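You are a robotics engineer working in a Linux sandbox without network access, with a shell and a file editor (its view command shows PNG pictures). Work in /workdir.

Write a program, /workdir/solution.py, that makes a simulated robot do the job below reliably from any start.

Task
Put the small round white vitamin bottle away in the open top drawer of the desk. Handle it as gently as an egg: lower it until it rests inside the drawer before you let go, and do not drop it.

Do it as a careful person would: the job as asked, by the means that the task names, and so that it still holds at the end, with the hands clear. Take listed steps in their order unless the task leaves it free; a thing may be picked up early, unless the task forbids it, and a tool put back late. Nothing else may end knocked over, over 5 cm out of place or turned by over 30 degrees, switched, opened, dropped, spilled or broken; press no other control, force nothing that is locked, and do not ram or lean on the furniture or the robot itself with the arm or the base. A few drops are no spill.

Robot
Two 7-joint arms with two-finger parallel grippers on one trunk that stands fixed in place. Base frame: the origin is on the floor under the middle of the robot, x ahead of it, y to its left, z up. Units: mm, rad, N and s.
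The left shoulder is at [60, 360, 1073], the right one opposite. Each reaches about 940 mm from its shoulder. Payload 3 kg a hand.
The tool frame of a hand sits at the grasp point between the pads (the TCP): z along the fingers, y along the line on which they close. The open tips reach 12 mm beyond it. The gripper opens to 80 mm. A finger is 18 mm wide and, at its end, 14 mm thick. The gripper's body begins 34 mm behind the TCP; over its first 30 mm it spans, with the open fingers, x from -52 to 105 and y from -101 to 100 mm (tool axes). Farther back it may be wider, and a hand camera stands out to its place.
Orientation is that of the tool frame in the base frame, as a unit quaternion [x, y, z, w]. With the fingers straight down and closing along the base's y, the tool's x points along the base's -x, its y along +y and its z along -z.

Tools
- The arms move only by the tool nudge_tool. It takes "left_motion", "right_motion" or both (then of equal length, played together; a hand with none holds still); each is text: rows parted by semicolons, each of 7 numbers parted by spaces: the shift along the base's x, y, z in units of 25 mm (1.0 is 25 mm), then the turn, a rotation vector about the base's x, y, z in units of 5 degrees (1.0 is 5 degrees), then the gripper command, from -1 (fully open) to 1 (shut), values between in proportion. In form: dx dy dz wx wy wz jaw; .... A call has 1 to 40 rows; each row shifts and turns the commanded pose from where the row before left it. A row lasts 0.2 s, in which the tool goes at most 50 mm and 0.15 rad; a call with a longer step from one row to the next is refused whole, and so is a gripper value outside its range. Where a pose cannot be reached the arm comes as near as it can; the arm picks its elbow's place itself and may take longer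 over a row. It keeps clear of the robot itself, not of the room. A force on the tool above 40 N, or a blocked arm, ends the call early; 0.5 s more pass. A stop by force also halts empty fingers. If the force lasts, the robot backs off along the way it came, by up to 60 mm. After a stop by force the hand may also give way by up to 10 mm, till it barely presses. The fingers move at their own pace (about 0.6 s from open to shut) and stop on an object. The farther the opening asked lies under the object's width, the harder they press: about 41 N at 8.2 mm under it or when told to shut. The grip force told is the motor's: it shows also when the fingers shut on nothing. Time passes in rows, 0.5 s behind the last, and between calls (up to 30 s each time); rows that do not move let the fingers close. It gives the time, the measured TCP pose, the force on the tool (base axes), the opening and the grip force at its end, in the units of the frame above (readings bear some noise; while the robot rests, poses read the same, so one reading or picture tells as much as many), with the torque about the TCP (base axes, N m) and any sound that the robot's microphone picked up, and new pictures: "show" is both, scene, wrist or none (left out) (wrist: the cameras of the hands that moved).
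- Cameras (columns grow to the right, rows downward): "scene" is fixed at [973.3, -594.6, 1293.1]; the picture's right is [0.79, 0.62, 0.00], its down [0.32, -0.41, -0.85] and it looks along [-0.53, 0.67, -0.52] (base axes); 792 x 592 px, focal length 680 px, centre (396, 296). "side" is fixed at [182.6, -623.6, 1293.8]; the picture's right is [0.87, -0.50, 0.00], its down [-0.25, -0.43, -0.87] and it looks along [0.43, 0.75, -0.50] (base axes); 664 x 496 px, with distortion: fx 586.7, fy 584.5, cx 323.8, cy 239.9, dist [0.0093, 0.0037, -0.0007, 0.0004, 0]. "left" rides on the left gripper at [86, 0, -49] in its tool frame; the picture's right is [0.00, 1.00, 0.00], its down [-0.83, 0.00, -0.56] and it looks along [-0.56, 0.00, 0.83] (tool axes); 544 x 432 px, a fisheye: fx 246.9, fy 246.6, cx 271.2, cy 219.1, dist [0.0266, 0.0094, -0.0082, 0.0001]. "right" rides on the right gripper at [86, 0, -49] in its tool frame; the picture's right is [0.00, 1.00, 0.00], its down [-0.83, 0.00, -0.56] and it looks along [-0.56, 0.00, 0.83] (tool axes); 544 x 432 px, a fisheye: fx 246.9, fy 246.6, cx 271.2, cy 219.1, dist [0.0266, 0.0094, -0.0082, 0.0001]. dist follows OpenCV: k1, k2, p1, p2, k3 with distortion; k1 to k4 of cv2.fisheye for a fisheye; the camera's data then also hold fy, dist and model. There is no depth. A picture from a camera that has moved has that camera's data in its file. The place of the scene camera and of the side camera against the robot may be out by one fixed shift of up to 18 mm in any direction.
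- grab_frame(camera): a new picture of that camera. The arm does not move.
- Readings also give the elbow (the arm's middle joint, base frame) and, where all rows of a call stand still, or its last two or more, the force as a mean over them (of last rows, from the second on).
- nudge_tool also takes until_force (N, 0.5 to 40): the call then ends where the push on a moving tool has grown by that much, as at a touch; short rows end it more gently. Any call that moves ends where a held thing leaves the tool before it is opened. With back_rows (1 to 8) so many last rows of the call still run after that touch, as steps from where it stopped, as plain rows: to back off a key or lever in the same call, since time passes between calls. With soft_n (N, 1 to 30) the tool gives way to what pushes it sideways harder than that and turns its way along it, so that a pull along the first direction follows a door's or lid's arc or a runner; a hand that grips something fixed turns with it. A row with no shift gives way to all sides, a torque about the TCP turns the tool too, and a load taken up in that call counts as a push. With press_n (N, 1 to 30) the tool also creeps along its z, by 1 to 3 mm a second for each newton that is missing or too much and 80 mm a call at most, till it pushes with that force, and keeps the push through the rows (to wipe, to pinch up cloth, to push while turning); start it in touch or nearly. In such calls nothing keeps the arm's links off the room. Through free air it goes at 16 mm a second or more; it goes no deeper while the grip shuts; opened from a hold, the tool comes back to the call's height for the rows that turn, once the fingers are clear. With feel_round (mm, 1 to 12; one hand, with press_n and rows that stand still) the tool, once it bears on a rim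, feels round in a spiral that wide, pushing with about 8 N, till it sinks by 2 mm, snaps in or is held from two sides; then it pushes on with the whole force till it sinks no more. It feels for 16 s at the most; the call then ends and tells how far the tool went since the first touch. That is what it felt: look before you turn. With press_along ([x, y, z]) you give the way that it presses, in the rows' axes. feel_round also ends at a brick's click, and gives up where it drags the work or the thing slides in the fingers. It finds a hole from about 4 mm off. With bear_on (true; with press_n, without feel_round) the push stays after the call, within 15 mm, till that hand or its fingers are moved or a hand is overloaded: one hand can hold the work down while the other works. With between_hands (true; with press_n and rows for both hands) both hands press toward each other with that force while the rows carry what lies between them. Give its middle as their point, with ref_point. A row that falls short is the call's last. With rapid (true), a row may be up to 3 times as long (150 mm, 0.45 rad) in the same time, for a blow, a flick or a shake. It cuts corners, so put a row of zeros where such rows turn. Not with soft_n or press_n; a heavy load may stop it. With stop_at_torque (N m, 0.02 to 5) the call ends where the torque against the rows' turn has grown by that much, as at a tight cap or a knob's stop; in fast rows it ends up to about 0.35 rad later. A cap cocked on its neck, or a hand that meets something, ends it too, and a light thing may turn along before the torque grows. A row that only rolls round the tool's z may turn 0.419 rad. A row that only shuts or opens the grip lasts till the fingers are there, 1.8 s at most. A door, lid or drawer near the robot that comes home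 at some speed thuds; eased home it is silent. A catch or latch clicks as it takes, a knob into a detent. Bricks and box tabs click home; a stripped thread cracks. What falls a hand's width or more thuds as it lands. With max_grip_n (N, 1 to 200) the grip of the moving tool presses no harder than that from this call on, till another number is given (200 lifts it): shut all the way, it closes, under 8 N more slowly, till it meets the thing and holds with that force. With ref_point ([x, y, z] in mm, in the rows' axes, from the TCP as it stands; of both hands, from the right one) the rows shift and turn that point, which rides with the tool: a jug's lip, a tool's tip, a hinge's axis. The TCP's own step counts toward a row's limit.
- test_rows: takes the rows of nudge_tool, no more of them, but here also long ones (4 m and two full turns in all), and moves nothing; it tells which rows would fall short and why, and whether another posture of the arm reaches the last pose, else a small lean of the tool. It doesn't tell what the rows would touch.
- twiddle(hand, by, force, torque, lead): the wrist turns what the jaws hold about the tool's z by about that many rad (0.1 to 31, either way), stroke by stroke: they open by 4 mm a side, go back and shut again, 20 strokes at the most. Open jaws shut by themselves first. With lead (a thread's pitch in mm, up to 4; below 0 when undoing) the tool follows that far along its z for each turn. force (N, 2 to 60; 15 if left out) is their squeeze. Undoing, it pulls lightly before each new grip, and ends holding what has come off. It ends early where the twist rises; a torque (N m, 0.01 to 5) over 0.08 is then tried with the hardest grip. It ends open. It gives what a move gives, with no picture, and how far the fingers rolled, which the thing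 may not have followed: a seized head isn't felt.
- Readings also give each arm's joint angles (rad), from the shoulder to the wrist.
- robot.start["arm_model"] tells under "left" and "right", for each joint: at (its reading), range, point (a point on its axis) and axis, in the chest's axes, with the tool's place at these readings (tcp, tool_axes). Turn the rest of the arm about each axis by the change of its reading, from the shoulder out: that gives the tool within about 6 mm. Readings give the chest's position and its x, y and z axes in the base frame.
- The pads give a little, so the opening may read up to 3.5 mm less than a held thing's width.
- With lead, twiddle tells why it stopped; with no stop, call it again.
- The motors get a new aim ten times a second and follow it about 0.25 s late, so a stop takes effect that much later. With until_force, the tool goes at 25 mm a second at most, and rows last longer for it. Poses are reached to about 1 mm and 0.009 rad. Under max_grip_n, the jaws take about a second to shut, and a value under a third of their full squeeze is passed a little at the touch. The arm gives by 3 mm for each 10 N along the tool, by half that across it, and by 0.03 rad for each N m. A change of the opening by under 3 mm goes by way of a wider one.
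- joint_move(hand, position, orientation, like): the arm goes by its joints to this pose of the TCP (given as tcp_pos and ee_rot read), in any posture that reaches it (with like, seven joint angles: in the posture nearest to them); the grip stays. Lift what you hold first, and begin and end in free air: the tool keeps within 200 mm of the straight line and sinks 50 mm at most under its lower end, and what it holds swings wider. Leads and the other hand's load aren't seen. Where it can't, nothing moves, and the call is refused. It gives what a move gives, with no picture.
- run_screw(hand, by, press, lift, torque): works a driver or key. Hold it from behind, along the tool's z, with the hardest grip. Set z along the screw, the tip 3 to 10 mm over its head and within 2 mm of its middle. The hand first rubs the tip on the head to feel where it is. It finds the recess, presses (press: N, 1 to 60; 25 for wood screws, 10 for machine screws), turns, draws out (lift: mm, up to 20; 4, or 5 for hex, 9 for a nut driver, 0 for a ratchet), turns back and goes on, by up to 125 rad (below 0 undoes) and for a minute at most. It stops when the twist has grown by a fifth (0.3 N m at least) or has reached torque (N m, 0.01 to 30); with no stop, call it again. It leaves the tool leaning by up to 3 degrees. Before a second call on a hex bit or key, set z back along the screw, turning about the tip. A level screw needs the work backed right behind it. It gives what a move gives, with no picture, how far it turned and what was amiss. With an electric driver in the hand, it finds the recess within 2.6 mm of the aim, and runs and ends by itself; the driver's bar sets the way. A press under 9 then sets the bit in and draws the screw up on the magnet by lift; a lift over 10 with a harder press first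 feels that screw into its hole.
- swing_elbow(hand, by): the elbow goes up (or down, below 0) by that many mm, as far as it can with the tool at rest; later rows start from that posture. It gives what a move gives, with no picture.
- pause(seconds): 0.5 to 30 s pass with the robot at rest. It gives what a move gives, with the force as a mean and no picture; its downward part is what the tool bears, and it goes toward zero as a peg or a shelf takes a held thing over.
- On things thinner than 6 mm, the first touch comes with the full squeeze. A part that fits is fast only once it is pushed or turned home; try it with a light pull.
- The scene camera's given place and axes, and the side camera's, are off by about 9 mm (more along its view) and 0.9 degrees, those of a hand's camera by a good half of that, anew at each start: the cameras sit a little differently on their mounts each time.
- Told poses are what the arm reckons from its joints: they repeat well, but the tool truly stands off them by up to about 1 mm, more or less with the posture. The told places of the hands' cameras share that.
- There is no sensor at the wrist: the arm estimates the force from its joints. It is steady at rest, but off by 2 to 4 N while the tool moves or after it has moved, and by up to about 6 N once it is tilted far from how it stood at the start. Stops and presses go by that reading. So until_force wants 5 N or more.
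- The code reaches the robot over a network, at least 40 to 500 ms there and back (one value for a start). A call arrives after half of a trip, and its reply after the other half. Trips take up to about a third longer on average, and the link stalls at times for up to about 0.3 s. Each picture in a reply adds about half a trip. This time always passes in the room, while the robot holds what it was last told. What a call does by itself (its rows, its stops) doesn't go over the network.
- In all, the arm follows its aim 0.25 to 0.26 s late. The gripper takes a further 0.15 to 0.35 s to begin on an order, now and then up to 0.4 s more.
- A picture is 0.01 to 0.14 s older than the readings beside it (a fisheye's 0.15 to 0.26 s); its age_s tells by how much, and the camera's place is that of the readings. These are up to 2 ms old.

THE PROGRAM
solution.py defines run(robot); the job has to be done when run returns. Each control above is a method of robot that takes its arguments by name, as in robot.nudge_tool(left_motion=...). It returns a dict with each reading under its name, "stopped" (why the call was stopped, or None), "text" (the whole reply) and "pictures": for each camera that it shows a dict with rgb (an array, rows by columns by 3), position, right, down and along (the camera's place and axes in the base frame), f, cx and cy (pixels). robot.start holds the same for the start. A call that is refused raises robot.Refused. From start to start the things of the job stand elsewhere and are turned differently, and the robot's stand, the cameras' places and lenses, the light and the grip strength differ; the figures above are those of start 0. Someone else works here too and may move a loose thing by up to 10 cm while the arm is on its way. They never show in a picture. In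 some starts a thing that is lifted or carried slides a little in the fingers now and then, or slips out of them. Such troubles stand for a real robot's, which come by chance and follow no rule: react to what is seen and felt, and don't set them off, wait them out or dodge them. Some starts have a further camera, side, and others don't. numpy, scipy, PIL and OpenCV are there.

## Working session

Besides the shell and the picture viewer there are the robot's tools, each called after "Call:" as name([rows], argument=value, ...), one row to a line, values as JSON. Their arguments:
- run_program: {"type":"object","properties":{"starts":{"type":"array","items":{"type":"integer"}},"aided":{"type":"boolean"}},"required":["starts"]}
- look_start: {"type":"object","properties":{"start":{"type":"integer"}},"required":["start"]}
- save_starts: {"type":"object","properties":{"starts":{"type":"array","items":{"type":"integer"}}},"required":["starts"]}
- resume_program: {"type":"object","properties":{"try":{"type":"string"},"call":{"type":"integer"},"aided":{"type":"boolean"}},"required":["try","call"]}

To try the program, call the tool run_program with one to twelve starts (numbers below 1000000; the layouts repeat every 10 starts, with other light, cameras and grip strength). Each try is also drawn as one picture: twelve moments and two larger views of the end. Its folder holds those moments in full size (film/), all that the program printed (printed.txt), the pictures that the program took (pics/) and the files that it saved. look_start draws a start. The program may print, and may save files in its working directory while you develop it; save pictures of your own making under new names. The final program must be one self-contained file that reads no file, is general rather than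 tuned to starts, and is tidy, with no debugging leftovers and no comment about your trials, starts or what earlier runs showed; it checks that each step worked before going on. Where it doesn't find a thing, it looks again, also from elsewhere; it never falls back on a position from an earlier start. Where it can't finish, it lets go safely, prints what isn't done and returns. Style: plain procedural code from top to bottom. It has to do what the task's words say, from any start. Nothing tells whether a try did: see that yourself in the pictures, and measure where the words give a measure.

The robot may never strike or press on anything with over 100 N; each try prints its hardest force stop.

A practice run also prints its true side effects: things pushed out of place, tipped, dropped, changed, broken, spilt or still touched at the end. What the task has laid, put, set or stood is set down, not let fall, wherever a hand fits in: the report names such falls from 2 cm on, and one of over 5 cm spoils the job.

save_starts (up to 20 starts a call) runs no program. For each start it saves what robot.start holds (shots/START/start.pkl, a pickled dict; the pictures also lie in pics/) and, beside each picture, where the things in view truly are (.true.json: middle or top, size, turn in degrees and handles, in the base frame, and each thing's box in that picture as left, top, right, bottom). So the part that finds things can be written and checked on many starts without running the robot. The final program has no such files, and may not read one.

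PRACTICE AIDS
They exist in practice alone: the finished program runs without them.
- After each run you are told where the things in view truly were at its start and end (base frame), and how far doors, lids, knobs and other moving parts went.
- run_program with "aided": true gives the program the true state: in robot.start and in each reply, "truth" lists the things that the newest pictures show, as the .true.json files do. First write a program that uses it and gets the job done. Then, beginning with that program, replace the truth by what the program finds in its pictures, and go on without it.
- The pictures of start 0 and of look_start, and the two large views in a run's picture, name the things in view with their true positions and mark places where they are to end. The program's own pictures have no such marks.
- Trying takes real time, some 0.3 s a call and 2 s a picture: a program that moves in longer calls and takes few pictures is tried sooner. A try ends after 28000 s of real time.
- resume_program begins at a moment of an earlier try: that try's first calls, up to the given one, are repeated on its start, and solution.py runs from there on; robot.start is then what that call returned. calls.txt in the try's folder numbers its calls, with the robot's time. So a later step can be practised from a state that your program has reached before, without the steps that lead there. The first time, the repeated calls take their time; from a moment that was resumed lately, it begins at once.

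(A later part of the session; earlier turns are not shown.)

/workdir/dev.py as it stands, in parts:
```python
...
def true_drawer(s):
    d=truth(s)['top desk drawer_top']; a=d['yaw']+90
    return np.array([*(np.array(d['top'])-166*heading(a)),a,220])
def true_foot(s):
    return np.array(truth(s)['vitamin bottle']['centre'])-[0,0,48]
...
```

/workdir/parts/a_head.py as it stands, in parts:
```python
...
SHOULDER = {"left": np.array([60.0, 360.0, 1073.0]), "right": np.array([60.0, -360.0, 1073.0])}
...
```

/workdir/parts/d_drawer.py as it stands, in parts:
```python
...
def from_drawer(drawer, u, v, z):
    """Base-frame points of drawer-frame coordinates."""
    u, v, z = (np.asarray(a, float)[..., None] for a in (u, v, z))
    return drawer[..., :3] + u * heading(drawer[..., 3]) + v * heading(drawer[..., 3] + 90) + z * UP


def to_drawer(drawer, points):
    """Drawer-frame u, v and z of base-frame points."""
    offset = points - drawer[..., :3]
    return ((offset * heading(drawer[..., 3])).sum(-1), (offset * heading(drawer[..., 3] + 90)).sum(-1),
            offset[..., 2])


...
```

Call:
run_program(starts=[51230,62341,73452,84563,95674,106785,117896,128907,139018,140129])

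```text
start 51230: the program ran to its end; ended at 84 s after 38 calls; force stops 0; side effects: none; picture: runs/026_start51230/film.png
truly, at the start (base frame, mm): vitamin bottle middle [620.0, 141.0, 788.0], turned -164.0 degrees; top desk drawer top [711.0, -117.0, 567.0], turned -45.0 degrees; lid middle [620.0, 141.0, 830.0], turned -164.0 degrees; drinking straw middle [594.0, 508.0, 844.0], turned -47.0 degrees; plastic cup middle [611.0, 503.0, 820.0], turned -45.0 degrees; spare keycap middle [649.0, 403.0, 745.0], turned -10.0 degrees; ballpoint pen middle [599.0, 410.0, 746.0], turned 14.0 degrees; felt marker middle [584.0, 435.0, 746.0], turned -66.0 degrees; marker cap middle [633.0, 457.0, 747.0], turned -66.0 degrees; short pen middle [539.0, 476.0, 743.0], turned 73.0 degrees; laptop cable plug middle [856.0, 546.0, 918.0], turned -28.0 degrees; earbud case lid middle [508.0, 499.0, 751.0], turned to -0.0 degrees (shut 0.0, open 105.0); laptop control key middle [896.0, 531.0, 932.0], slid to -0.0 (shut 0.0, open 1.0); empty earbud case middle [508.0, 499.0, 744.0], turned -15.0 degrees; laptop function key middle [915.0, 521.0, 932.0], slid to -0.0 (shut 0.0, open 1.0); laptop system key middle [933.0, 512.0, 932.0], slid to -0.0 (shut 0.0, open 1.0)
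truly, at the end (base frame, mm): vitamin bottle middle [661.0, -181.0, 615.0], turned 54.0 degrees; top desk drawer top [711.0, -117.0, 567.0], turned -45.0 degrees; lid middle [661.0, -181.0, 657.0], turned 54.0 degrees; drinking straw middle [594.0, 508.0, 844.0], turned -47.0 degrees; top desk drawer middle [691.0, -137.0, 609.0], slid to 280.0 (shut 0.0, open 290.0); plastic cup middle [611.0, 503.0, 820.0], turned -45.0 degrees; earbud case lid middle [508.0, 499.0, 751.0], turned to -0.0 degrees (shut 0.0, open 105.0); empty earbud case middle [508.0, 499.0, 744.0], turned -15.0 degrees; short pen middle [539.0, 476.0, 743.0], turned 73.0 degrees; eraser middle [687.0, -150.0, 573.0], turned -46.0 degrees; usb stick middle [630.0, -198.0, 571.0], turned -50.0 degrees; felt marker middle [584.0, 435.0, 746.0], turned -66.0 degrees; highlighter middle [736.0, -92.0, 576.0], turned -42.0 degrees; memory stick middle [557.0, 550.0, 745.0], turned 155.0 degrees; ballpoint pen middle [599.0, 410.0, 746.0], turned 14.0 degrees; taped cardboard box middle [419.0, 733.0, 817.0], turned -45.0 degrees
truly, parts that move: earbud case lid turns from 0 (shut) to 105 (open) degrees: -0 at the start, -0 to -0 on the way, -0 at the end; laptop control key slides from 0 (shut) to 1 (open) mm: -0 at the start, -0 to -0 on the way, -0 at the end; laptop function key slides from 0 (shut) to 1 (open) mm: -0 at the start, -0 to -0 on the way, -0 at the end; laptop system key slides from 0 (shut) to 1 (open) mm: -0 at the start, -0 to -0 on the way, -0 at the end; top desk drawer slides from 0 (shut) to 290 (open) mm: 280 at the start, 280 to 280 on the way, 280 at the end; low c synth key slides from 0 (shut) to 6 (open) mm: -0 at the start, -0 to -0 on the way, -0 at the end; low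 d synth key slides from 0 (shut) to 6 (open) mm: -0 at the start, -0 to -0 on the way, -0 at the end; low e synth key slides from 0 (shut) to 6 (open) mm: -0 at the start, -0 to -0 on the way, -0 at the end
The bottle stands in the drawer.

start 62341: the program ran to its end; ended at 120 s after 58 calls; force stops 0; side effects: none; picture: runs/026_start62341/film.png
truly, at the start (base frame, mm): vitamin bottle middle [861.0, 85.0, 788.0], turned -58.0 degrees; top desk drawer top [570.0, -186.0, 567.0], turned -90.0 degrees; lid middle [861.0, 85.0, 830.0], turned -58.0 degrees; ballpoint pen middle [864.0, 266.0, 746.0], turned -31.0 degrees
truly, at the end (base frame, mm): vitamin bottle middle [492.0, -194.0, 615.0], turned 141.0 degrees; top desk drawer top [570.0, -186.0, 567.0], turned -90.0 degrees; lid middle [492.0, -194.0, 657.0], turned 141.0 degrees; top desk drawer middle [541.0, -186.0, 609.0], slid to 280.0 (shut 0.0, open 290.0); eraser middle [530.0, -192.0, 573.0], turned -91.0 degrees; usb stick middle [455.0, -186.0, 571.0], turned -95.0 degrees; highlighter middle [605.0, -186.0, 576.0], turned -87.0 degrees; usb stick middle [680.0, -192.0, 571.0], turned -83.0 degrees
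truly, parts that move: top desk drawer slides from 0 (shut) to 290 (open) mm: 280 at the start, 280 to 280 on the way, 280 at the end; low c synth key slides from 0 (shut) to 6 (open) mm: -0 at the start, -0 to -0 on the way, -0 at the end; low d synth key slides from 0 (shut) to 6 (open) mm: -0 at the start, -0 to -0 on the way, -0 at the end; low e synth key slides from 0 (shut) to 6 (open) mm: -0 at the start, -0 to -0 on the way, -0 at the end; earbud case lid turns from 0 (shut) to 105 (open) degrees: -0 at the start, -0 to -0 on the way, -0 at the end; low c sharp synth key slides from 0 (shut) to 6 (open) mm: -0 at the start, -0 to -0 on the way, -0 at the end; low f synth key slides from 0 (shut) to 6 (open) mm: -0 at the start, -0 to -0 on the way, -0 at the end; low d sharp synth key slides from 0 (shut) to 6 (open) mm: -0 at the start, -0 to -0 on the way, -0 at the end
The bottle stands in the drawer.

start 73452: the program ran to its end; ended at 86 s after 37 calls; force stops 0; side effects: none; picture: runs/026_start73452/film.png
truly, at the start (base frame, mm): vitamin bottle middle [660.0, 171.0, 788.0], turned 55.0 degrees; top desk drawer top [711.0, -117.0, 567.0], turned -45.0 degrees; lid middle [660.0, 171.0, 830.0], turned 55.0 degrees; drinking straw middle [594.0, 508.0, 844.0], turned -47.0 degrees; ballpoint pen middle [599.0, 410.0, 746.0], turned 14.0 degrees; spare keycap middle [649.0, 403.0, 745.0], turned -10.0 degrees; felt marker middle [584.0, 435.0, 746.0], turned -66.0 degrees; plastic cup middle [611.0, 503.0, 820.0], turned -45.0 degrees; marker cap middle [633.0, 457.0, 747.0], turned -66.0 degrees; short pen middle [539.0, 476.0, 743.0], turned 73.0 degrees; earbud case lid middle [508.0, 499.0, 751.0], turned to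 -0.0 degrees (shut 0.0, open 105.0); empty earbud case middle [508.0, 499.0, 744.0], turned -15.0 degrees; low c synth key middle [920.0, 324.0, 777.0], slid to -0.0 (shut 0.0, open 6.0)
truly, at the end (base frame, mm): vitamin bottle middle [662.0, -180.0, 615.0], turned 33.0 degrees; top desk drawer top [711.0, -117.0, 567.0], turned -45.0 degrees; lid middle [662.0, -180.0, 657.0], turned 33.0 degrees; drinking straw middle [594.0, 508.0, 844.0], turned -47.0 degrees; top desk drawer middle [691.0, -137.0, 609.0], slid to 280.0 (shut 0.0, open 290.0); plastic cup middle [611.0, 503.0, 820.0], turned -45.0 degrees; earbud case lid middle [508.0, 499.0, 751.0], turned to -0.0 degrees (shut 0.0, open 105.0); empty earbud case middle [508.0, 499.0, 744.0], turned -15.0 degrees; short pen middle [539.0, 476.0, 743.0], turned 73.0 degrees; eraser middle [687.0, -150.0, 573.0], turned -46.0 degrees; usb stick middle [630.0, -198.0, 571.0], turned -50.0 degrees; felt marker middle [584.0, 435.0, 746.0], turned -66.0 degrees; highlighter middle [736.0, -92.0, 576.0], turned -42.0 degrees; memory stick middle [557.0, 550.0, 745.0], turned 155.0 degrees; ballpoint pen middle [599.0, 410.0, 746.0], turned 14.0 degrees; taped cardboard box middle [419.0, 733.0, 817.0], turned -45.0 degrees
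truly, parts that move: earbud case lid turns from 0 (shut) to 105 (open) degrees: -0 at the start, -0 to -0 on the way, -0 at the end; low c synth key slides from 0 (shut) to 6 (open) mm: -0 at the start, -0 to -0 on the way, -0 at the end; top desk drawer slides from 0 (shut) to 290 (open) mm: 280 at the start, 280 to 280 on the way, 280 at the end; low d synth key slides from 0 (shut) to 6 (open) mm: -0 at the start, -0 to -0 on the way, -0 at the end; low e synth key slides from 0 (shut) to 6 (open) mm: -0 at the start, -0 to -0 on the way, -0 at the end; low f synth key slides from 0 (shut) to 6 (open) mm: -0 at the start, -0 to -0 on the way, -0 at the end; low c sharp synth key slides from 0 (shut) to 6 (open) mm: -0 at the start, -0 to -0 on the way, -0 at the end; low g synth key slides from 0 (shut) to 6 (open) mm: -0 at the start, -0 to -0 on the way, -0 at the end
The bottle stands in the drawer.

start 84563: the program ran to its end; ended at 81 s after 37 calls; force stops 0; side effects: none; picture: runs/026_start84563/film.png
truly, at the start (base frame, mm): vitamin bottle middle [825.0, 52.0, 788.0], turned 6.0 degrees; top desk drawer top [520.0, -236.0, 567.0], turned -90.0 degrees; lid middle [825.0, 52.0, 830.0], turned 6.0 degrees; drinking straw middle [879.0, 289.0, 844.0], turned -92.0 degrees; plastic cup middle [888.0, 273.0, 820.0], turned -90.0 degrees; ballpoint pen middle [814.0, 216.0, 746.0], turned -31.0 degrees; felt marker middle [820.0, 244.0, 746.0], turned -111.0 degrees; spare keycap middle [844.0, 176.0, 745.0], turned -55.0 degrees; short pen middle [818.0, 305.0, 743.0], turned 28.0 degrees; earbud case lid middle [812.0, 343.0, 751.0], turned to -0.0 degrees (shut 0.0, open 105.0); marker cap middle [871.0, 225.0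, 747.0], turned -111.0 degrees; empty earbud case middle [812.0, 343.0, 744.0], turned -60.0 degrees; memory stick middle [882.0, 345.0, 745.0], turned 110.0 degrees
truly, at the end (base frame, mm): vitamin bottle middle [440.0, -243.0, 615.0], turned 29.0 degrees; top desk drawer top [520.0, -236.0, 567.0], turned -90.0 degrees; lid middle [440.0, -243.0, 657.0], turned 29.0 degrees; top desk drawer middle [491.0, -236.0, 609.0], slid to 280.0 (shut 0.0, open 290.0); eraser middle [480.0, -242.0, 573.0], turned -91.0 degrees; usb stick middle [405.0, -236.0, 571.0], turned -95.0 degrees; highlighter middle [555.0, -236.0, 576.0], turned -87.0 degrees; usb stick middle [630.0, -242.0, 571.0], turned -83.0 degrees
truly, parts that move: earbud case lid turns from 0 (shut) to 105 (open) degrees: -0 at the start, -0 to -0 on the way, -0 at the end; top desk drawer slides from 0 (shut) to 290 (open) mm: 280 at the start, 280 to 280 on the way, 280 at the end; low c synth key slides from 0 (shut) to 6 (open) mm: -0 at the start, -0 to -0 on the way, -0 at the end; low d synth key slides from 0 (shut) to 6 (open) mm: -0 at the start, -0 to -0 on the way, -0 at the end; low c sharp synth key slides from 0 (shut) to 6 (open) mm: -0 at the start, -0 to -0 on the way, -0 at the end; low e synth key slides from 0 (shut) to 6 (open) mm: -0 at the start, -0 to -0 on the way, -0 at the end; laptop control key slides from 0 (shut) to 1 (open) mm: -0 at the start, -0 to -0 on the way, -0 at the end; laptop function key slides from 0 (shut) to 1 (open) mm: -0 at the start, -0 to -0 on the way, -0 at the end
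The bottle stands in the drawer.

start 95674: the program ran to its end; ended at 78 s after 37 calls; force stops 0; side effects: none; picture: runs/026_start95674/film.png
truly, at the start (base frame, mm): vitamin bottle middle [554.0, 317.0, 788.0], turned 155.0 degrees; top desk drawer top [711.0, -46.0, 567.0], turned -45.0 degrees; lid middle [554.0, 317.0, 830.0], turned 155.0 degrees; drinking straw middle [594.0, 578.0, 844.0], turned -47.0 degrees; plastic cup middle [611.0, 574.0, 820.0], turned -45.0 degrees; ballpoint pen middle [599.0, 481.0, 746.0], turned 14.0 degrees; spare keycap middle [649.0, 474.0, 745.0], turned -10.0 degrees; felt marker middle [584.0, 505.0, 746.0], turned -66.0 degrees; marker cap middle [633.0, 527.0, 747.0], turned -66.0 degrees; short pen middle [539.0, 547.0, 743.0], turned 73.0 degrees; earbud case lid middle [508.0, 569.0, 751.0], turned to -0.0 degrees (shut 0.0, open 105.0); empty earbud case middle [508.0, 569.0, 744.0], turned -15.0 degrees; laptop cable plug middle [856.0, 617.0, 918.0], turned -28.0 degrees; laptop control key middle [896.0, 602.0, 932.0], slid to -0.0 (shut 0.0, open 1.0); memory stick middle [557.0, 620.0, 745.0], turned 155.0 degrees; laptop function key middle [915.0, 592.0, 932.0], slid to -0.0 (shut 0.0, open 1.0)
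truly, at the end (base frame, mm): vitamin bottle middle [658.0, -102.0, 615.0], turned 26.0 degrees; top desk drawer top [711.0, -46.0, 567.0], turned -45.0 degrees; lid middle [658.0, -102.0, 657.0], turned 26.0 degrees; top desk drawer middle [691.0, -67.0, 609.0], slid to 280.0 (shut 0.0, open 290.0); eraser middle [687.0, -79.0, 573.0], turned -46.0 degrees; usb stick middle [630.0, -128.0, 571.0], turned -50.0 degrees; highlighter middle [736.0, -22.0, 576.0], turned -42.0 degrees; usb stick middle [793.0, 27.0, 571.0], turned -38.0 degrees
truly, parts that move: earbud case lid turns from 0 (shut) to 105 (open) degrees: -0 at the start, -0 to -0 on the way, -0 at the end; laptop control key slides from 0 (shut) to 1 (open) mm: -0 at the start, -0 to -0 on the way, -0 at the end; laptop function key slides from 0 (shut) to 1 (open) mm: -0 at the start, -0 to -0 on the way, -0 at the end; top desk drawer slides from 0 (shut) to 290 (open) mm: 280 at the start, 280 to 280 on the way, 280 at the end; low c synth key slides from 0 (shut) to 6 (open) mm: -0 at the start, -0 to -0 on the way, -0 at the end; low d synth key slides from 0 (shut) to 6 (open) mm: -0 at the start, -0 to -0 on the way, -0 at the end; low a synth key slides from 0 (shut) to 6 (open) mm: -0 at the start, -0 to -0 on the way, -0 at the end; low g synth key slides from 0 (shut) to 6 (open) mm: -0 at the start, -0 to -0 on the way, -0 at the end
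The bottle stands in the drawer.

start 106785: the program ran to its end; ended at 79 s after 38 calls; force stops 0; side effects: none; picture: runs/026_start106785/film.png
truly, at the start (base frame, mm): vitamin bottle middle [646.0, 95.0, 788.0], turned -14.0 degrees; top desk drawer top [711.0, -117.0, 567.0], turned -45.0 degrees; lid middle [646.0, 95.0, 830.0], turned -14.0 degrees; ballpoint pen middle [599.0, 410.0, 746.0], turned 14.0 degrees; drinking straw middle [594.0, 508.0, 844.0], turned -47.0 degrees; felt marker middle [584.0, 435.0, 746.0], turned -66.0 degrees; spare keycap middle [649.0, 403.0, 745.0], turned -10.0 degrees
truly, at the end (base frame, mm): vitamin bottle middle [662.0, -180.0, 615.0], turned -152.0 degrees; top desk drawer top [711.0, -117.0, 567.0], turned -45.0 degrees; lid middle [662.0, -180.0, 657.0], turned -152.0 degrees; drinking straw middle [594.0, 508.0, 844.0], turned -47.0 degrees; top desk drawer middle [691.0, -137.0, 609.0], slid to 280.0 (shut 0.0, open 290.0); plastic cup middle [611.0, 503.0, 820.0], turned -45.0 degrees; earbud case lid middle [508.0, 499.0, 751.0], turned to -0.0 degrees (shut 0.0, open 105.0); empty earbud case middle [508.0, 499.0, 744.0], turned -15.0 degrees; short pen middle [539.0, 476.0, 743.0], turned 73.0 degrees; eraser middle [687.0, -150.0, 573.0], turned -46.0 degrees; usb stick middle [630.0, -198.0, 571.0], turned -50.0 degrees; felt marker middle [584.0, 435.0, 746.0], turned -66.0 degrees; highlighter middle [736.0, -92.0, 576.0], turned -42.0 degrees; memory stick middle [557.0, 550.0, 745.0], turned 155.0 degrees; ballpoint pen middle [599.0, 410.0, 746.0], turned 14.0 degrees; taped cardboard box middle [419.0, 733.0, 817.0], turned -45.0 degrees
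truly, parts that move: earbud case lid turns from 0 (shut) to 105 (open) degrees: -0 at the start, -0 to -0 on the way, -0 at the end; top desk drawer slides from 0 (shut) to 290 (open) mm: 280 at the start, 280 to 280 on the way, 280 at the end; low d synth key slides from 0 (shut) to 6 (open) mm: -0 at the start, -0 to -0 on the way, -0 at the end; low c synth key slides from 0 (shut) to 6 (open) mm: -0 at the start, -0 to -0 on the way, -0 at the end; low e synth key slides from 0 (shut) to 6 (open) mm: -0 at the start, -0 to -0 on the way, -0 at the end; low g synth key slides from 0 (shut) to 6 (open) mm: -0 at the start, -0 to -0 on the way, -0 at the end; low a synth key slides from 0 (shut) to 6 (open) mm: -0 at the start, -0 to -0 on the way, -0 at the end; low f synth key slides from 0 (shut) to 6 (open) mm: -0 at the start, -0 to -0 on the way, -0 at the end
The bottle stands in the drawer.

start 117896: the program ran to its end; ended at 79 s after 37 calls; force stops 0; side effects: none; picture: runs/026_start117896/film.png
truly, at the start (base frame, mm): vitamin bottle middle [706.0, 155.0, 788.0], turned -84.0 degrees; top desk drawer top [747.0, -82.0, 567.0], turned -45.0 degrees; lid middle [706.0, 155.0, 830.0], turned -84.0 degrees; drinking straw middle [630.0, 543.0, 844.0], turned -47.0 degrees; plastic cup middle [647.0, 538.0, 820.0], turned -45.0 degrees; ballpoint pen middle [635.0, 446.0, 746.0], turned 14.0 degrees; felt marker middle [619.0, 470.0, 746.0], turned -66.0 degrees; spare keycap middle [684.0, 438.0, 745.0], turned -10.0 degrees; marker cap middle [669.0, 492.0, 747.0], turned -66.0 degrees; short pen middle [575.0, 511.0, 743.0], turned 73.0 degrees; earbud case lid middle [544.0, 534.0, 751.0], turned to -0.0 degrees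 (shut 0.0, open 105.0); empty earbud case middle [544.0, 534.0, 744.0], turned -15.0 degrees
truly, at the end (base frame, mm): vitamin bottle middle [689.0, -136.0, 615.0], turned -80.0 degrees; top desk drawer top [747.0, -82.0, 567.0], turned -45.0 degrees; lid middle [689.0, -136.0, 657.0], turned -80.0 degrees; top desk drawer middle [726.0, -102.0, 609.0], slid to 280.0 (shut 0.0, open 290.0); drinking straw middle [630.0, 543.0, 844.0], turned -47.0 degrees; plastic cup middle [647.0, 538.0, 820.0], turned -45.0 degrees; earbud case lid middle [544.0, 534.0, 751.0], turned to -0.0 degrees (shut 0.0, open 105.0); eraser middle [723.0, -114.0, 573.0], turned -46.0 degrees; usb stick middle [665.0, -163.0, 571.0], turned -50.0 degrees; empty earbud case middle [544.0, 534.0, 744.0], turned -15.0 degrees; highlighter middle [771.0, -57.0, 576.0], turned -42.0 degrees; short pen middle [575.0, 511.0, 743.0], turned 73.0 degrees; felt marker middle [619.0, 470.0, 746.0], turned -66.0 degrees; ballpoint pen middle [635.0, 446.0, 746.0], turned 14.0 degrees; memory stick middle [592.0, 585.0, 745.0], turned 155.0 degrees; usb stick middle [829.0, -8.0, 571.0], turned -38.0 degrees
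truly, parts that move: earbud case lid turns from 0 (shut) to 105 (open) degrees: -0 at the start, -0 to -0 on the way, -0 at the end; top desk drawer slides from 0 (shut) to 290 (open) mm: 280 at the start, 280 to 280 on the way, 280 at the end; low d synth key slides from 0 (shut) to 6 (open) mm: -0 at the start, -0 to -0 on the way, -0 at the end; low c synth key slides from 0 (shut) to 6 (open) mm: -0 at the start, -0 to -0 on the way, -0 at the end; low e synth key slides from 0 (shut) to 6 (open) mm: -0 at the start, -0 to -0 on the way, -0 at the end; low f synth key slides from 0 (shut) to 6 (open) mm: -0 at the start, -0 to -0 on the way, -0 at the end; low g synth key slides from 0 (shut) to 6 (open) mm: -0 at the start, -0 to -0 on the way, -0 at the end; low a synth key slides from 0 (shut) to 6 (open) mm: -0 at the start, -0 to -0 on the way, -0 at the end
The bottle stands in the drawer.

start 128907: the program ran to its end; ended at 82 s after 37 calls; force stops 0; side effects: none; picture: runs/026_start128907/film.png
truly, at the start (base frame, mm): vitamin bottle middle [541.0, 275.0, 788.0], turned -112.0 degrees; top desk drawer top [676.0, -82.0, 567.0], turned -45.0 degrees; lid middle [541.0, 275.0, 830.0], turned -112.0 degrees; drinking straw middle [559.0, 543.0, 844.0], turned -47.0 degrees; ballpoint pen middle [564.0, 446.0, 746.0], turned 14.0 degrees; felt marker middle [548.0, 470.0, 746.0], turned -66.0 degrees; plastic cup middle [576.0, 538.0, 820.0], turned -45.0 degrees; spare keycap middle [614.0, 438.0, 745.0], turned -10.0 degrees; marker cap middle [598.0, 492.0, 747.0], turned -66.0 degrees; short pen middle [504.0, 511.0, 743.0], turned 73.0 degrees; earbud case lid middle [473.0, 534.0, 751.0], turned to -0.0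 degrees (shut 0.0, open 105.0); empty earbud case middle [473.0, 534.0, 744.0], turned -15.0 degrees
truly, at the end (base frame, mm): vitamin bottle middle [624.0, -141.0, 615.0], turned 123.0 degrees; top desk drawer top [676.0, -82.0, 567.0], turned -45.0 degrees; lid middle [624.0, -141.0, 657.0], turned 123.0 degrees; top desk drawer middle [656.0, -102.0, 609.0], slid to 280.0 (shut 0.0, open 290.0); eraser middle [652.0, -114.0, 573.0], turned -46.0 degrees; usb stick middle [595.0, -163.0, 571.0], turned -50.0 degrees; highlighter middle [701.0, -57.0, 576.0], turned -42.0 degrees; usb stick middle [758.0, -8.0, 571.0], turned -38.0 degrees
truly, parts that move: earbud case lid turns from 0 (shut) to 105 (open) degrees: -0 at the start, -0 to -0 on the way, -0 at the end; top desk drawer slides from 0 (shut) to 290 (open) mm: 280 at the start, 280 to 280 on the way, 280 at the end; low c synth key slides from 0 (shut) to 6 (open) mm: -0 at the start, -0 to -0 on the way, -0 at the end; low d synth key slides from 0 (shut) to 6 (open) mm: -0 at the start, -0 to -0 on the way, -0 at the end; low a synth key slides from 0 (shut) to 6 (open) mm: -0 at the start, -0 to -0 on the way, -0 at the end; low g synth key slides from 0 (shut) to 6 (open) mm: -0 at the start, -0 to -0 on the way, -0 at the end; middle d synth key slides from 0 (shut) to 6 (open) mm: -0 at the start, -0 to -0 on the way, -0 at the end; low b synth key slides from 0 (shut) to 6 (open) mm: -0 at the start, -0 to -0 on the way, -0 at the end
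The bottle stands in the drawer.

start 139018: the program ran to its end; ended at 158 s after 69 calls; force stops 0; side effects: none; picture: runs/026_start139018/film.png
truly, at the start (base frame, mm): vitamin bottle middle [571.0, 342.0, 788.0], turned 105.0 degrees; top desk drawer top [782.0, -47.0, 567.0], turned -45.0 degrees; lid middle [571.0, 342.0, 830.0], turned 105.0 degrees; drinking straw middle [665.0, 578.0, 844.0], turned -47.0 degrees; felt marker middle [654.0, 505.0, 746.0], turned -66.0 degrees; plastic cup middle [682.0, 573.0, 820.0], turned -45.0 degrees; ballpoint pen middle [670.0, 481.0, 746.0], turned 14.0 degrees; earbud case lid middle [579.0, 569.0, 751.0], turned to -0.0 degrees (shut 0.0, open 105.0); short pen middle [610.0, 546.0, 743.0], turned 73.0 degrees; empty earbud case middle [579.0, 569.0, 744.0], turned -15.0 degrees; spare keycap middle [720.0, 473.0, 745.0], turned -10.0 degrees; marker cap middle [704.0, 527.0, 747.0], turned -66.0 degrees; memory stick middle [628.0, 620.0, 745.0], turned 155.0 degrees
truly, at the end (base frame, mm): vitamin bottle middle [727.0, -102.0, 615.0], turned 85.0 degrees; top desk drawer top [782.0, -47.0, 567.0], turned -45.0 degrees; lid middle [727.0, -102.0, 657.0], turned 85.0 degrees; top desk drawer middle [762.0, -67.0, 609.0], slid to 280.0 (shut 0.0, open 290.0); eraser middle [758.0, -79.0, 573.0], turned -46.0 degrees; usb stick middle [701.0, -128.0, 571.0], turned -50.0 degrees; highlighter middle [807.0, -22.0, 576.0], turned -42.0 degrees; earbud case lid middle [579.0, 569.0, 751.0], turned to -0.0 degrees (shut 0.0, open 105.0); empty earbud case middle [579.0, 569.0, 744.0], turned -15.0 degrees; plastic cup middle [682.0, 573.0, 820.0], turned -45.0 degrees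; short pen middle [610.0, 546.0, 743.0], turned 73.0 degrees; felt marker middle [654.0, 505.0, 746.0], turned -66.0 degrees; ballpoint pen middle [670.0, 481.0, 746.0], turned 14.0 degrees
truly, parts that move: earbud case lid turns from 0 (shut) to 105 (open) degrees: -0 at the start, -0 to -0 on the way, -0 at the end; top desk drawer slides from 0 (shut) to 290 (open) mm: 280 at the start, 280 to 280 on the way, 280 at the end; low c synth key slides from 0 (shut) to 6 (open) mm: -0 at the start, -0 to -0 on the way, -0 at the end; low d synth key slides from 0 (shut) to 6 (open) mm: -0 at the start, -0 to -0 on the way, -0 at the end; low e synth key slides from 0 (shut) to 6 (open) mm: -0 at the start, -0 to -0 on the way, -0 at the end; low f synth key slides from 0 (shut) to 6 (open) mm: -0 at the start, -0 to -0 on the way, -0 at the end; low c sharp synth key slides from 0 (shut) to 6 (open) mm: -0 at the start, -0 to -0 on the way, -0 at the end; low a synth key slides from 0 (shut) to 6 (open) mm: -0 at the start, -0 to -0 on the way, -0 at the end
The bottle stands in the drawer.

start 140129: the program ran to its end; ended at 92 s after 37 calls; force stops 0; side effects: none; picture: runs/026_start140129/film.png
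truly, at the start (base frame, mm): vitamin bottle middle [848.0, 334.0, 788.0], turned 53.0 degrees; top desk drawer top [747.0, -11.0, 567.0], turned -45.0 degrees; lid middle [848.0, 334.0, 830.0], turned 53.0 degrees; drinking straw middle [630.0, 614.0, 844.0], turned -47.0 degrees; ballpoint pen middle [635.0, 516.0, 746.0], turned 14.0 degrees; spare keycap middle [684.0, 509.0, 745.0], turned -10.0 degrees; plastic cup middle [647.0, 609.0, 820.0], turned -45.0 degrees; felt marker middle [619.0, 541.0, 746.0], turned -66.0 degrees; marker cap middle [669.0, 563.0, 747.0], turned -66.0 degrees; short pen middle [575.0, 582.0, 743.0], turned 73.0 degrees; earbud case lid middle [544.0, 605.0, 751.0], turned to -0.0 degrees (shut 0.0, open 105.0)
truly, at the end (base frame, mm): vitamin bottle middle [697.0, -73.0, 615.0], turned 53.0 degrees; top desk drawer top [747.0, -11.0, 567.0], turned -45.0 degrees; lid middle [697.0, -73.0, 657.0], turned 53.0 degrees; top desk drawer middle [726.0, -31.0, 609.0], slid to 280.0 (shut 0.0, open 290.0); eraser middle [723.0, -44.0, 573.0], turned -46.0 degrees; usb stick middle [665.0, -92.0, 571.0], turned -50.0 degrees; highlighter middle [771.0, 14.0, 576.0], turned -42.0 degrees; usb stick middle [829.0, 63.0, 571.0], turned -38.0 degrees
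truly, parts that move: earbud case lid turns from 0 (shut) to 105 (open) degrees: -0 at the start, -0 to -0 on the way, -0 at the end; top desk drawer slides from 0 (shut) to 290 (open) mm: 280 at the start, 280 to 280 on the way, 280 at the end; low c synth key slides from 0 (shut) to 6 (open) mm: -0 at the start, -0 to -0 on the way, -0 at the end; low d synth key slides from 0 (shut) to 6 (open) mm: -0 at the start, -0 to -0 on the way, -0 at the end; low e synth key slides from 0 (shut) to 6 (open) mm: -0 at the start, -0 to -0 on the way, -0 at the end; low f synth key slides from 0 (shut) to 6 (open) mm: -0 at the start, -0 to -0 on the way, -0 at the end; low c sharp synth key slides from 0 (shut) to 6 (open) mm: -0 at the start, -0 to -0 on the way, -0 at the end; low d sharp synth key slides from 0 (shut) to 6 (open) mm: -0 at the start, -0 to -0 on the way, -0 at the end
The bottle stands in the drawer.
```

```bash
cd /workdir && python rep.py 026; ls runs/026_start51230 runs/026_start51230/film
```

```text
026_start106785 lv740. P:r,-12,0,T btw0.85 grip off[2.3, -1.96, 0.3, 0.46] room25.4 u87.0 v-9 T-0.1 pads [0.67 0.21 0.11] fin0.9 | j3 0.8 j7 -3.1
026_start117896 lv741.12 P:r,208,-15,T btw0.89 grip room24.8 u87.0 v0 T-0.4 pads [0.9  0.18 0.18] fin0.93 | j3 0.5 j7 -3.4
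026_start128907 lv740.19 P:l,-10,0,T btw0.99 grip room24.9 u87.0 v-5 T0.0 pads [0.72 0.17 0.16] fin0.92 | j3 1.1 j7 -1.7
026_start139018 lv738.5 P:l,-2,0,F btw0.91 grip T-0.1 pads [0.94 0.17 0.14] again lv739.25 P:r,-133,-15,T btw0.86 grip room24.9 u87.5 v-0 T0.1 pads [0.92 0.16 0.11] fin0.95 | j3 0.9 j7 -3.4
026_start140129 lv742.44 P:l,-141,-10,T btw0.87 grip room25.0 u87.0 v-9 T0.0 pads [0.89 0.19 0.14] fin0.95 | j3 0.7 j7 -2.4
026_start51230 lv739.62 P:r,-8,0,T btw0.92 grip room25.0 u86.0 v-9 T0.4 pads [0.71 0.22 0.14] fin0.91 | j3 0.7 j7 -3.1
026_start62341 lv741.31 P:l,-18,20,F btw0.97 grip T0.2 pads [0.88 0.29 0.34] again P:l,-21,0,T btw0.96 grip room24.8 u87.0 v-9 T-0.1 pads [0.73 0.2  0.12] fin0.86 | j3 0.6 j7 -2.3
026_start73452 lv740.19 P:r,-128,-10,T btw0.83 grip room25.5 u88.0 v-9 T-0.1 pads [0.91 0.15 0.18] fin0.9 | j3 0.7 j7 -3.3
026_start84563 lv740.94 P:l,-202,-15,T btw0.69 grip room25.6 u87.5 v-9 T-0.1 pads [0.84 0.47 0.09] fin0.97 | j3 0.3 j7 -3.0
026_start95674 lv743.94 P:l,-4,0,T btw0.95 grip hold[0.0, -0.33, -4.33, 2.33, 0.73, -0.33, 87.3] room24.7 u86.5 v0 T0.0 pads [0.76 0.24 0.1 ] fin0.92 | j3 1.0 j7 -1.7
runs/026_start51230:
calls.txt
film
film.png
gap1.png
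pics
printed.txt
solution.py
trace.txt

runs/026_start51230/film:
00_0s.png
01_6s.png
02_15s.png
03_28s.png
04_35s.png
05_49s.png
06_56s.png
07_62s.png
08_68s.png
09_78s.png
10_83s.png
11_84s.png
```

View /workdir/runs/026_start139018/film.png

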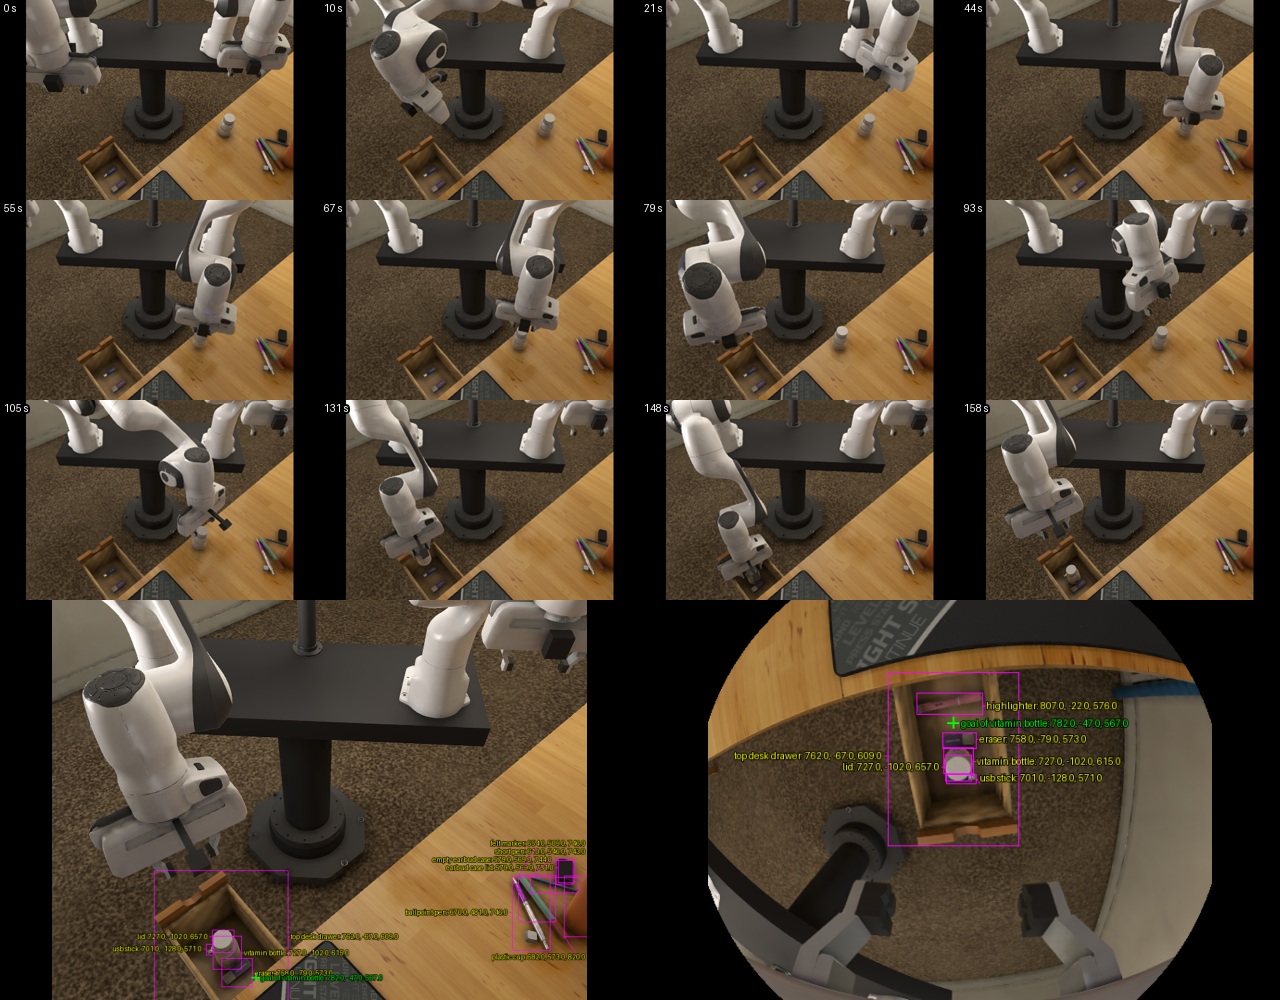

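```bash
cd /workdir; for f in t18 t19 t20 t21 t22 t23; do echo "== $f"; head -12 $f.py; done; grep -h "^located" runs/026_*/trace.txt | head -30
```

```text
== t18
from dev import *
for s in SHOTS:
    P=start(s)['pictures']; D=true_drawer(s); t=time.time()
    R=[search_drawer(make_view(P[h])) for h in ('left','right')]
    d,sc=max(R,key=lambda f:f[1]); u,v,_=to_drawer(D,d[:3])
    print('%d: u%.0f e%.0f v%.0f y%.1f s%.2f'%(s,u,u+d[4]-220,v,d[3]-D[3],sc),end=' | ')
== t19
from ds import *
ims=[]
for run in sorted(r.split('/')[-1] for r in glob.glob('runs/'+sys.argv[1]+'_*')):
    l=looks(run)[0]; D=true_drawer(l['s']); v=l['view']
    P,N=drawer_edges(v['eye'],D[None],14)
    print(run,l['name'],l['tcp'],drawer_contrast(v,D[None],4), 'eye',to_drawer(D,v['eye']))
    ims.append(draw(v,P.reshape(-1,3),box=(0,0,544),sc=1.0,gain=1.4)[:432])
tile(ims,3)
== t20
from ds import *
rng=np.random.default_rng(0)
def err(D,d):
    u,v,_=to_drawer(D,d[:3]); return [u,u+d[4]-220,v,d[3]-D[3]]
for run in sorted(r.split('/')[-1] for r in glob.glob('runs/'+sys.argv[1]+'_*')):
    Ls=looks(run); l=Ls[0]; D=true_drawer(l['s']); E=[]
    for k in range(30):
        g=altered(D,rng.uniform(-1,1,(1,4))*[110,18,1.5,20])[0]
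        d,sc=fit_drawer(l["view"],scan_edge(l["view"],g,FRONT_EDGE,(120,0,0,0),10),ALL_EDGES); E.append(err(D,d)+[sc])
    E=np.array(E); print(run,'over',E.min(0),E.max(0))
    if run.endswith(('600085','138')): continue
    l=[l for l in Ls if l['w']<45 and 780<l['tcp'][2]<810][0]; E=[]
== t21
from dev import *
from collections import Counter
for s in range(10):
    D=true_drawer(s); F=true_foot(s); C=Counter(); bad=[]
    for r in (50,100):
        for a in range(0,360,30):
            f=F+r*heading(a)
            if to_drawer(D,f)[0]<D[4]+25: continue
            p=plan_grip(f,D,NO_CLUTTER,None)
            if p is None: bad.append((r,a,'reach')); continue
            if not p[3]:
                st=plan_stopover(p[0],p[2],f,D,NO_CLUTTER)
== t22
from dev import *
import re
o=[]
for d in sorted(glob.glob('runs/01[0-6]_*')):
    s=int(d.split('start')[1])
    try: L=[l for l in open(d+'/trace.txt').read().split('again')[0].splitlines() if l.startswith('located')]
    except: continue
    if L: o.append(round(max(np.linalg.norm(np.array([float(x) for x in re.findall(r'-?[\d.]+',l)[1:3]])-true_foot(s)[:2]) for l in L)))
print(o)
== t23
from ds import *
ims=[]
def show(l,hold,spans,tag):
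    h,sc=best_hold(l['view'],l['tcp'],l['yaw'],np.array(hold,float),spans)
    f,a=hang(l['tcp'],l['yaw'],h[None]); P,N,W=bottle_outline(l['view']['eye'],f,a,18)
    print(l['run'],l['name'],tag,l['w'],h,round(sc,2))
    ims.append(draw(l['view'],P[0][W[0]>0],gain=1.1))
Ls=looks('020_start133')
for l in Ls[-6:-1]:
    if l['tcp'][2]<835: show(l,[0,0,87.5,0],(3,4,3,3),'')
for run in ('020_start141','020_start777776','015_start115','015_start15239'):
    l=[l for l in looks(run) if l['w']>70 and l['tcp'][2]<835][0]
located 3 [647.31  94.56 740.  ] 0.99 free [647.31  94.56 740.  ]
located 3 [647.31  94.56 740.  ] 0.99 free [647.31  94.56 740.  ]
located 4 [647.31  94.56 740.  ] 0.97 free [647.31  94.75 740.19]
located 3 [707.12 152.12 740.  ] 0.98 free [706.75 151.94 741.12]
located 3 [706.94 152.12 740.  ] 0.98 free [706.75 151.94 740.56]
located 4 [706.38 153.44 740.  ] 0.86 free [706.38 153.44 740.  ]
located 3 [539.88 275.12 740.  ] 0.99 free [539.69 275.12 740.19]
located 3 [539.69 275.12 740.  ] 0.99 free [539.69 275.12 740.19]
located 4 [539.5  275.31 740.  ] 0.99 free [538.94 275.31 741.12]
located 3 [572.31 341.31 740.  ] 0.99 free [572.88 341.31 738.5 ]
located 3 [572.5  341.31 740.  ] 0.99 free [572.88 341.31 739.06]
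located 4 [572.5 341.5 740. ] 0.99 free [571.38 341.5  741.69]
located 3 [635.06 235.79 740.  ] 0.99 free [635.25 235.97 739.25]
located 3 [635.25 235.97 740.  ] 0.99 free [635.25 235.97 739.62]
located 4 [634.69 236.72 740.  ] 0.96 free [634.69 236.72 740.  ]
located 3 [848.5 334.  740. ] 0.96 free [847.38 334.19 742.44]
located 3 [848.12 334.   740.  ] 0.96 free [847.56 334.   740.94]
located 4 [848.12 334.   740.  ] 0.95 free [848.12 334.   740.38]
located 3 [619.38 140.31 740.  ] 0.99 free [619.56 140.5  739.62]
located 3 [619.38 140.31 740.  ] 0.99 free [619.56 140.5  739.62]
located 4 [619.56 140.69 740.  ] 0.99 free [619.75 140.69 739.44]
located 3 [861.81  84.81 740.  ] 0.99 free [861.25  85.19 741.31]
located 3 [861.62  85.   740.  ] 0.99 free [861.44  85.   740.19]
located 4 [862.19  85.   740.  ] 0.99 free [861.44  85.38 741.12]
located 1 [743.75  90.95 740.  ] 1.0 free [742.44  91.51 742.81]
located 2 [743.75  91.33 740.  ] 1.0 free [743.38  91.33 741.12]
located 3 [659.31 172.94 740.  ] 0.99 free [659.12 172.75 740.19]
located 3 [659.12 172.75 740.  ] 0.99 free [659.12 172.75 740.19]
located 4 [659.88 172.75 740.  ] 0.95 free [659.88 172.94 740.56]
located 3 [824.5   50.31 740.  ] 0.99 free [824.31  50.5  740.94]
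```

```bash
cd /workdir && cat dev.py && cat > t25.py <<'E'
from dev import *
from collections import Counter
# bottle places in the drawer frame, and stands
B=[]
for s in range(10):
    D=true_drawer(s); F=true_foot(s); u,v,_=to_drawer(D,F); B.append((u,v))
    ru,rv,_=to_drawer(D,np.zeros(3))
    print(s,'yaw',D[3],'robot u,v',round(float(ru)),round(float(rv)),'bottle',round(float(u)),round(float(v)),'dist from shoulders',[round(float(np.linalg.norm((F-SHOULDER[h])[:2]))) for h in SHOULDER],'drawer mid',[round(float(np.linalg.norm((from_drawer(D,166,0,0)-SHOULDER[h])[:2]))) for h in SHOULDER])
E
python t25.py
```

```text
import glob,json,pickle,time,sys
exec(''.join(open(f).read() for f in sorted(glob.glob('/workdir/parts/*.py'))))
from lib import load
np.set_printoptions(precision=2,suppress=True,linewidth=200)
def truth(s):
    T={}
    for k in (s,s%10,s%10+10,s%10+40,s%10+50):
        for f in glob.glob(f'/workdir/shots/{k}/pics/*.true.json'):
            for t in json.load(open(f))['things']: T.setdefault(t['name']+('_top' if 'top' in t else ''),t)
    return T
def start(s): return pickle.load(open(f'/workdir/shots/{s}/start.pkl','rb'))
SHOTS=[*range(20),*range(40,60)]
def draw(view,P,box=None,sc=3,gain=1.3):
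    uv=project(view,P); 
    if box is None:
        c=uv.mean(0); r=int(max(np.ptp(uv,axis=0))/2+15); box=(int(c[0]-r),int(c[1]-r),2*r); sc=400/(2*r)
    M=np.array([[sc,0,-box[0]*sc],[0,sc,-box[1]*sc]],float); n=int(round(box[2]*sc))
    im=cv2.warpAffine(np.clip(view['rgb'][:,:,::-1]*gain,0,255).astype(np.uint8),M,(n,n),flags=cv2.INTER_CUBIC)
    for p in (uv-box[:2])*sc:
        if abs(p).max()<1e4: cv2.circle(im,(int(round(p[0])),int(round(p[1]))),1,(255,0,255),-1)
    return im
def tile(ims,cols,out='/workdir/v/a.png'):
    H=max(i.shape[0] for i in ims);W=max(i.shape[1] for i in ims); rows=(len(ims)+cols-1)//cols
    M=np.zeros((rows*H,cols*W,3),np.uint8)
    for k,i in enumerate(ims): M[k//cols*H:k//cols*H+i.shape[0],k%cols*W:k%cols*W+i.shape[1]]=i
    cv2.imwrite(out,M)
def true_drawer(s):
    d=truth(s)['top desk drawer_top']; a=d['yaw']+90
    return np.array([*(np.array(d['top'])-166*heading(a)),a,220])
def true_foot(s):
    return np.array(truth(s)['vitamin bottle']['centre'])-[0,0,48]
def trace(*a,**k): pass
np.set_printoptions(legacy='1.25')
0 yaw 45.0 robot u,v -254 585 bottle 284 247 dist from shoulders [601, 751] drawer mid [807, 695]
1 yaw 0.0 robot u,v -404 186 bottle 457 271 dist from shoulders [847, 916] drawer mid [747, 539]
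2 yaw 45.0 robot u,v -254 585 bottle 334 240 dist from shoulders [629, 801] drawer mid [807, 695]
3 yaw 0.0 robot u,v -354 236 bottle 471 288 dist from shoulders [825, 869] drawer mid [753, 476]
4 yaw 45.0 robot u,v -304 536 bottle 312 368 dist from shoulders [496, 838] drawer mid [768, 722]
5 yaw 45.0 robot u,v -254 585 bottle 270 196 dist from shoulders [643, 742] drawer mid [807, 695]
6 yaw 45.0 robot u,v -304 586 bottle 305 197 dist from shoulders [678, 826] drawer mid [817, 741]
7 yaw 45.0 robot u,v -254 536 bottle 323 348 dist from shoulders [488, 797] drawer mid [758, 676]
8 yaw 45.0 robot u,v -354 586 bottle 292 424 dist from shoulders [511, 868] drawer mid [829, 787]
9 yaw 45.0 robot u,v -354 536 bottle 481 173 dist from shoulders [788, 1050] drawer mid [781, 771]
```

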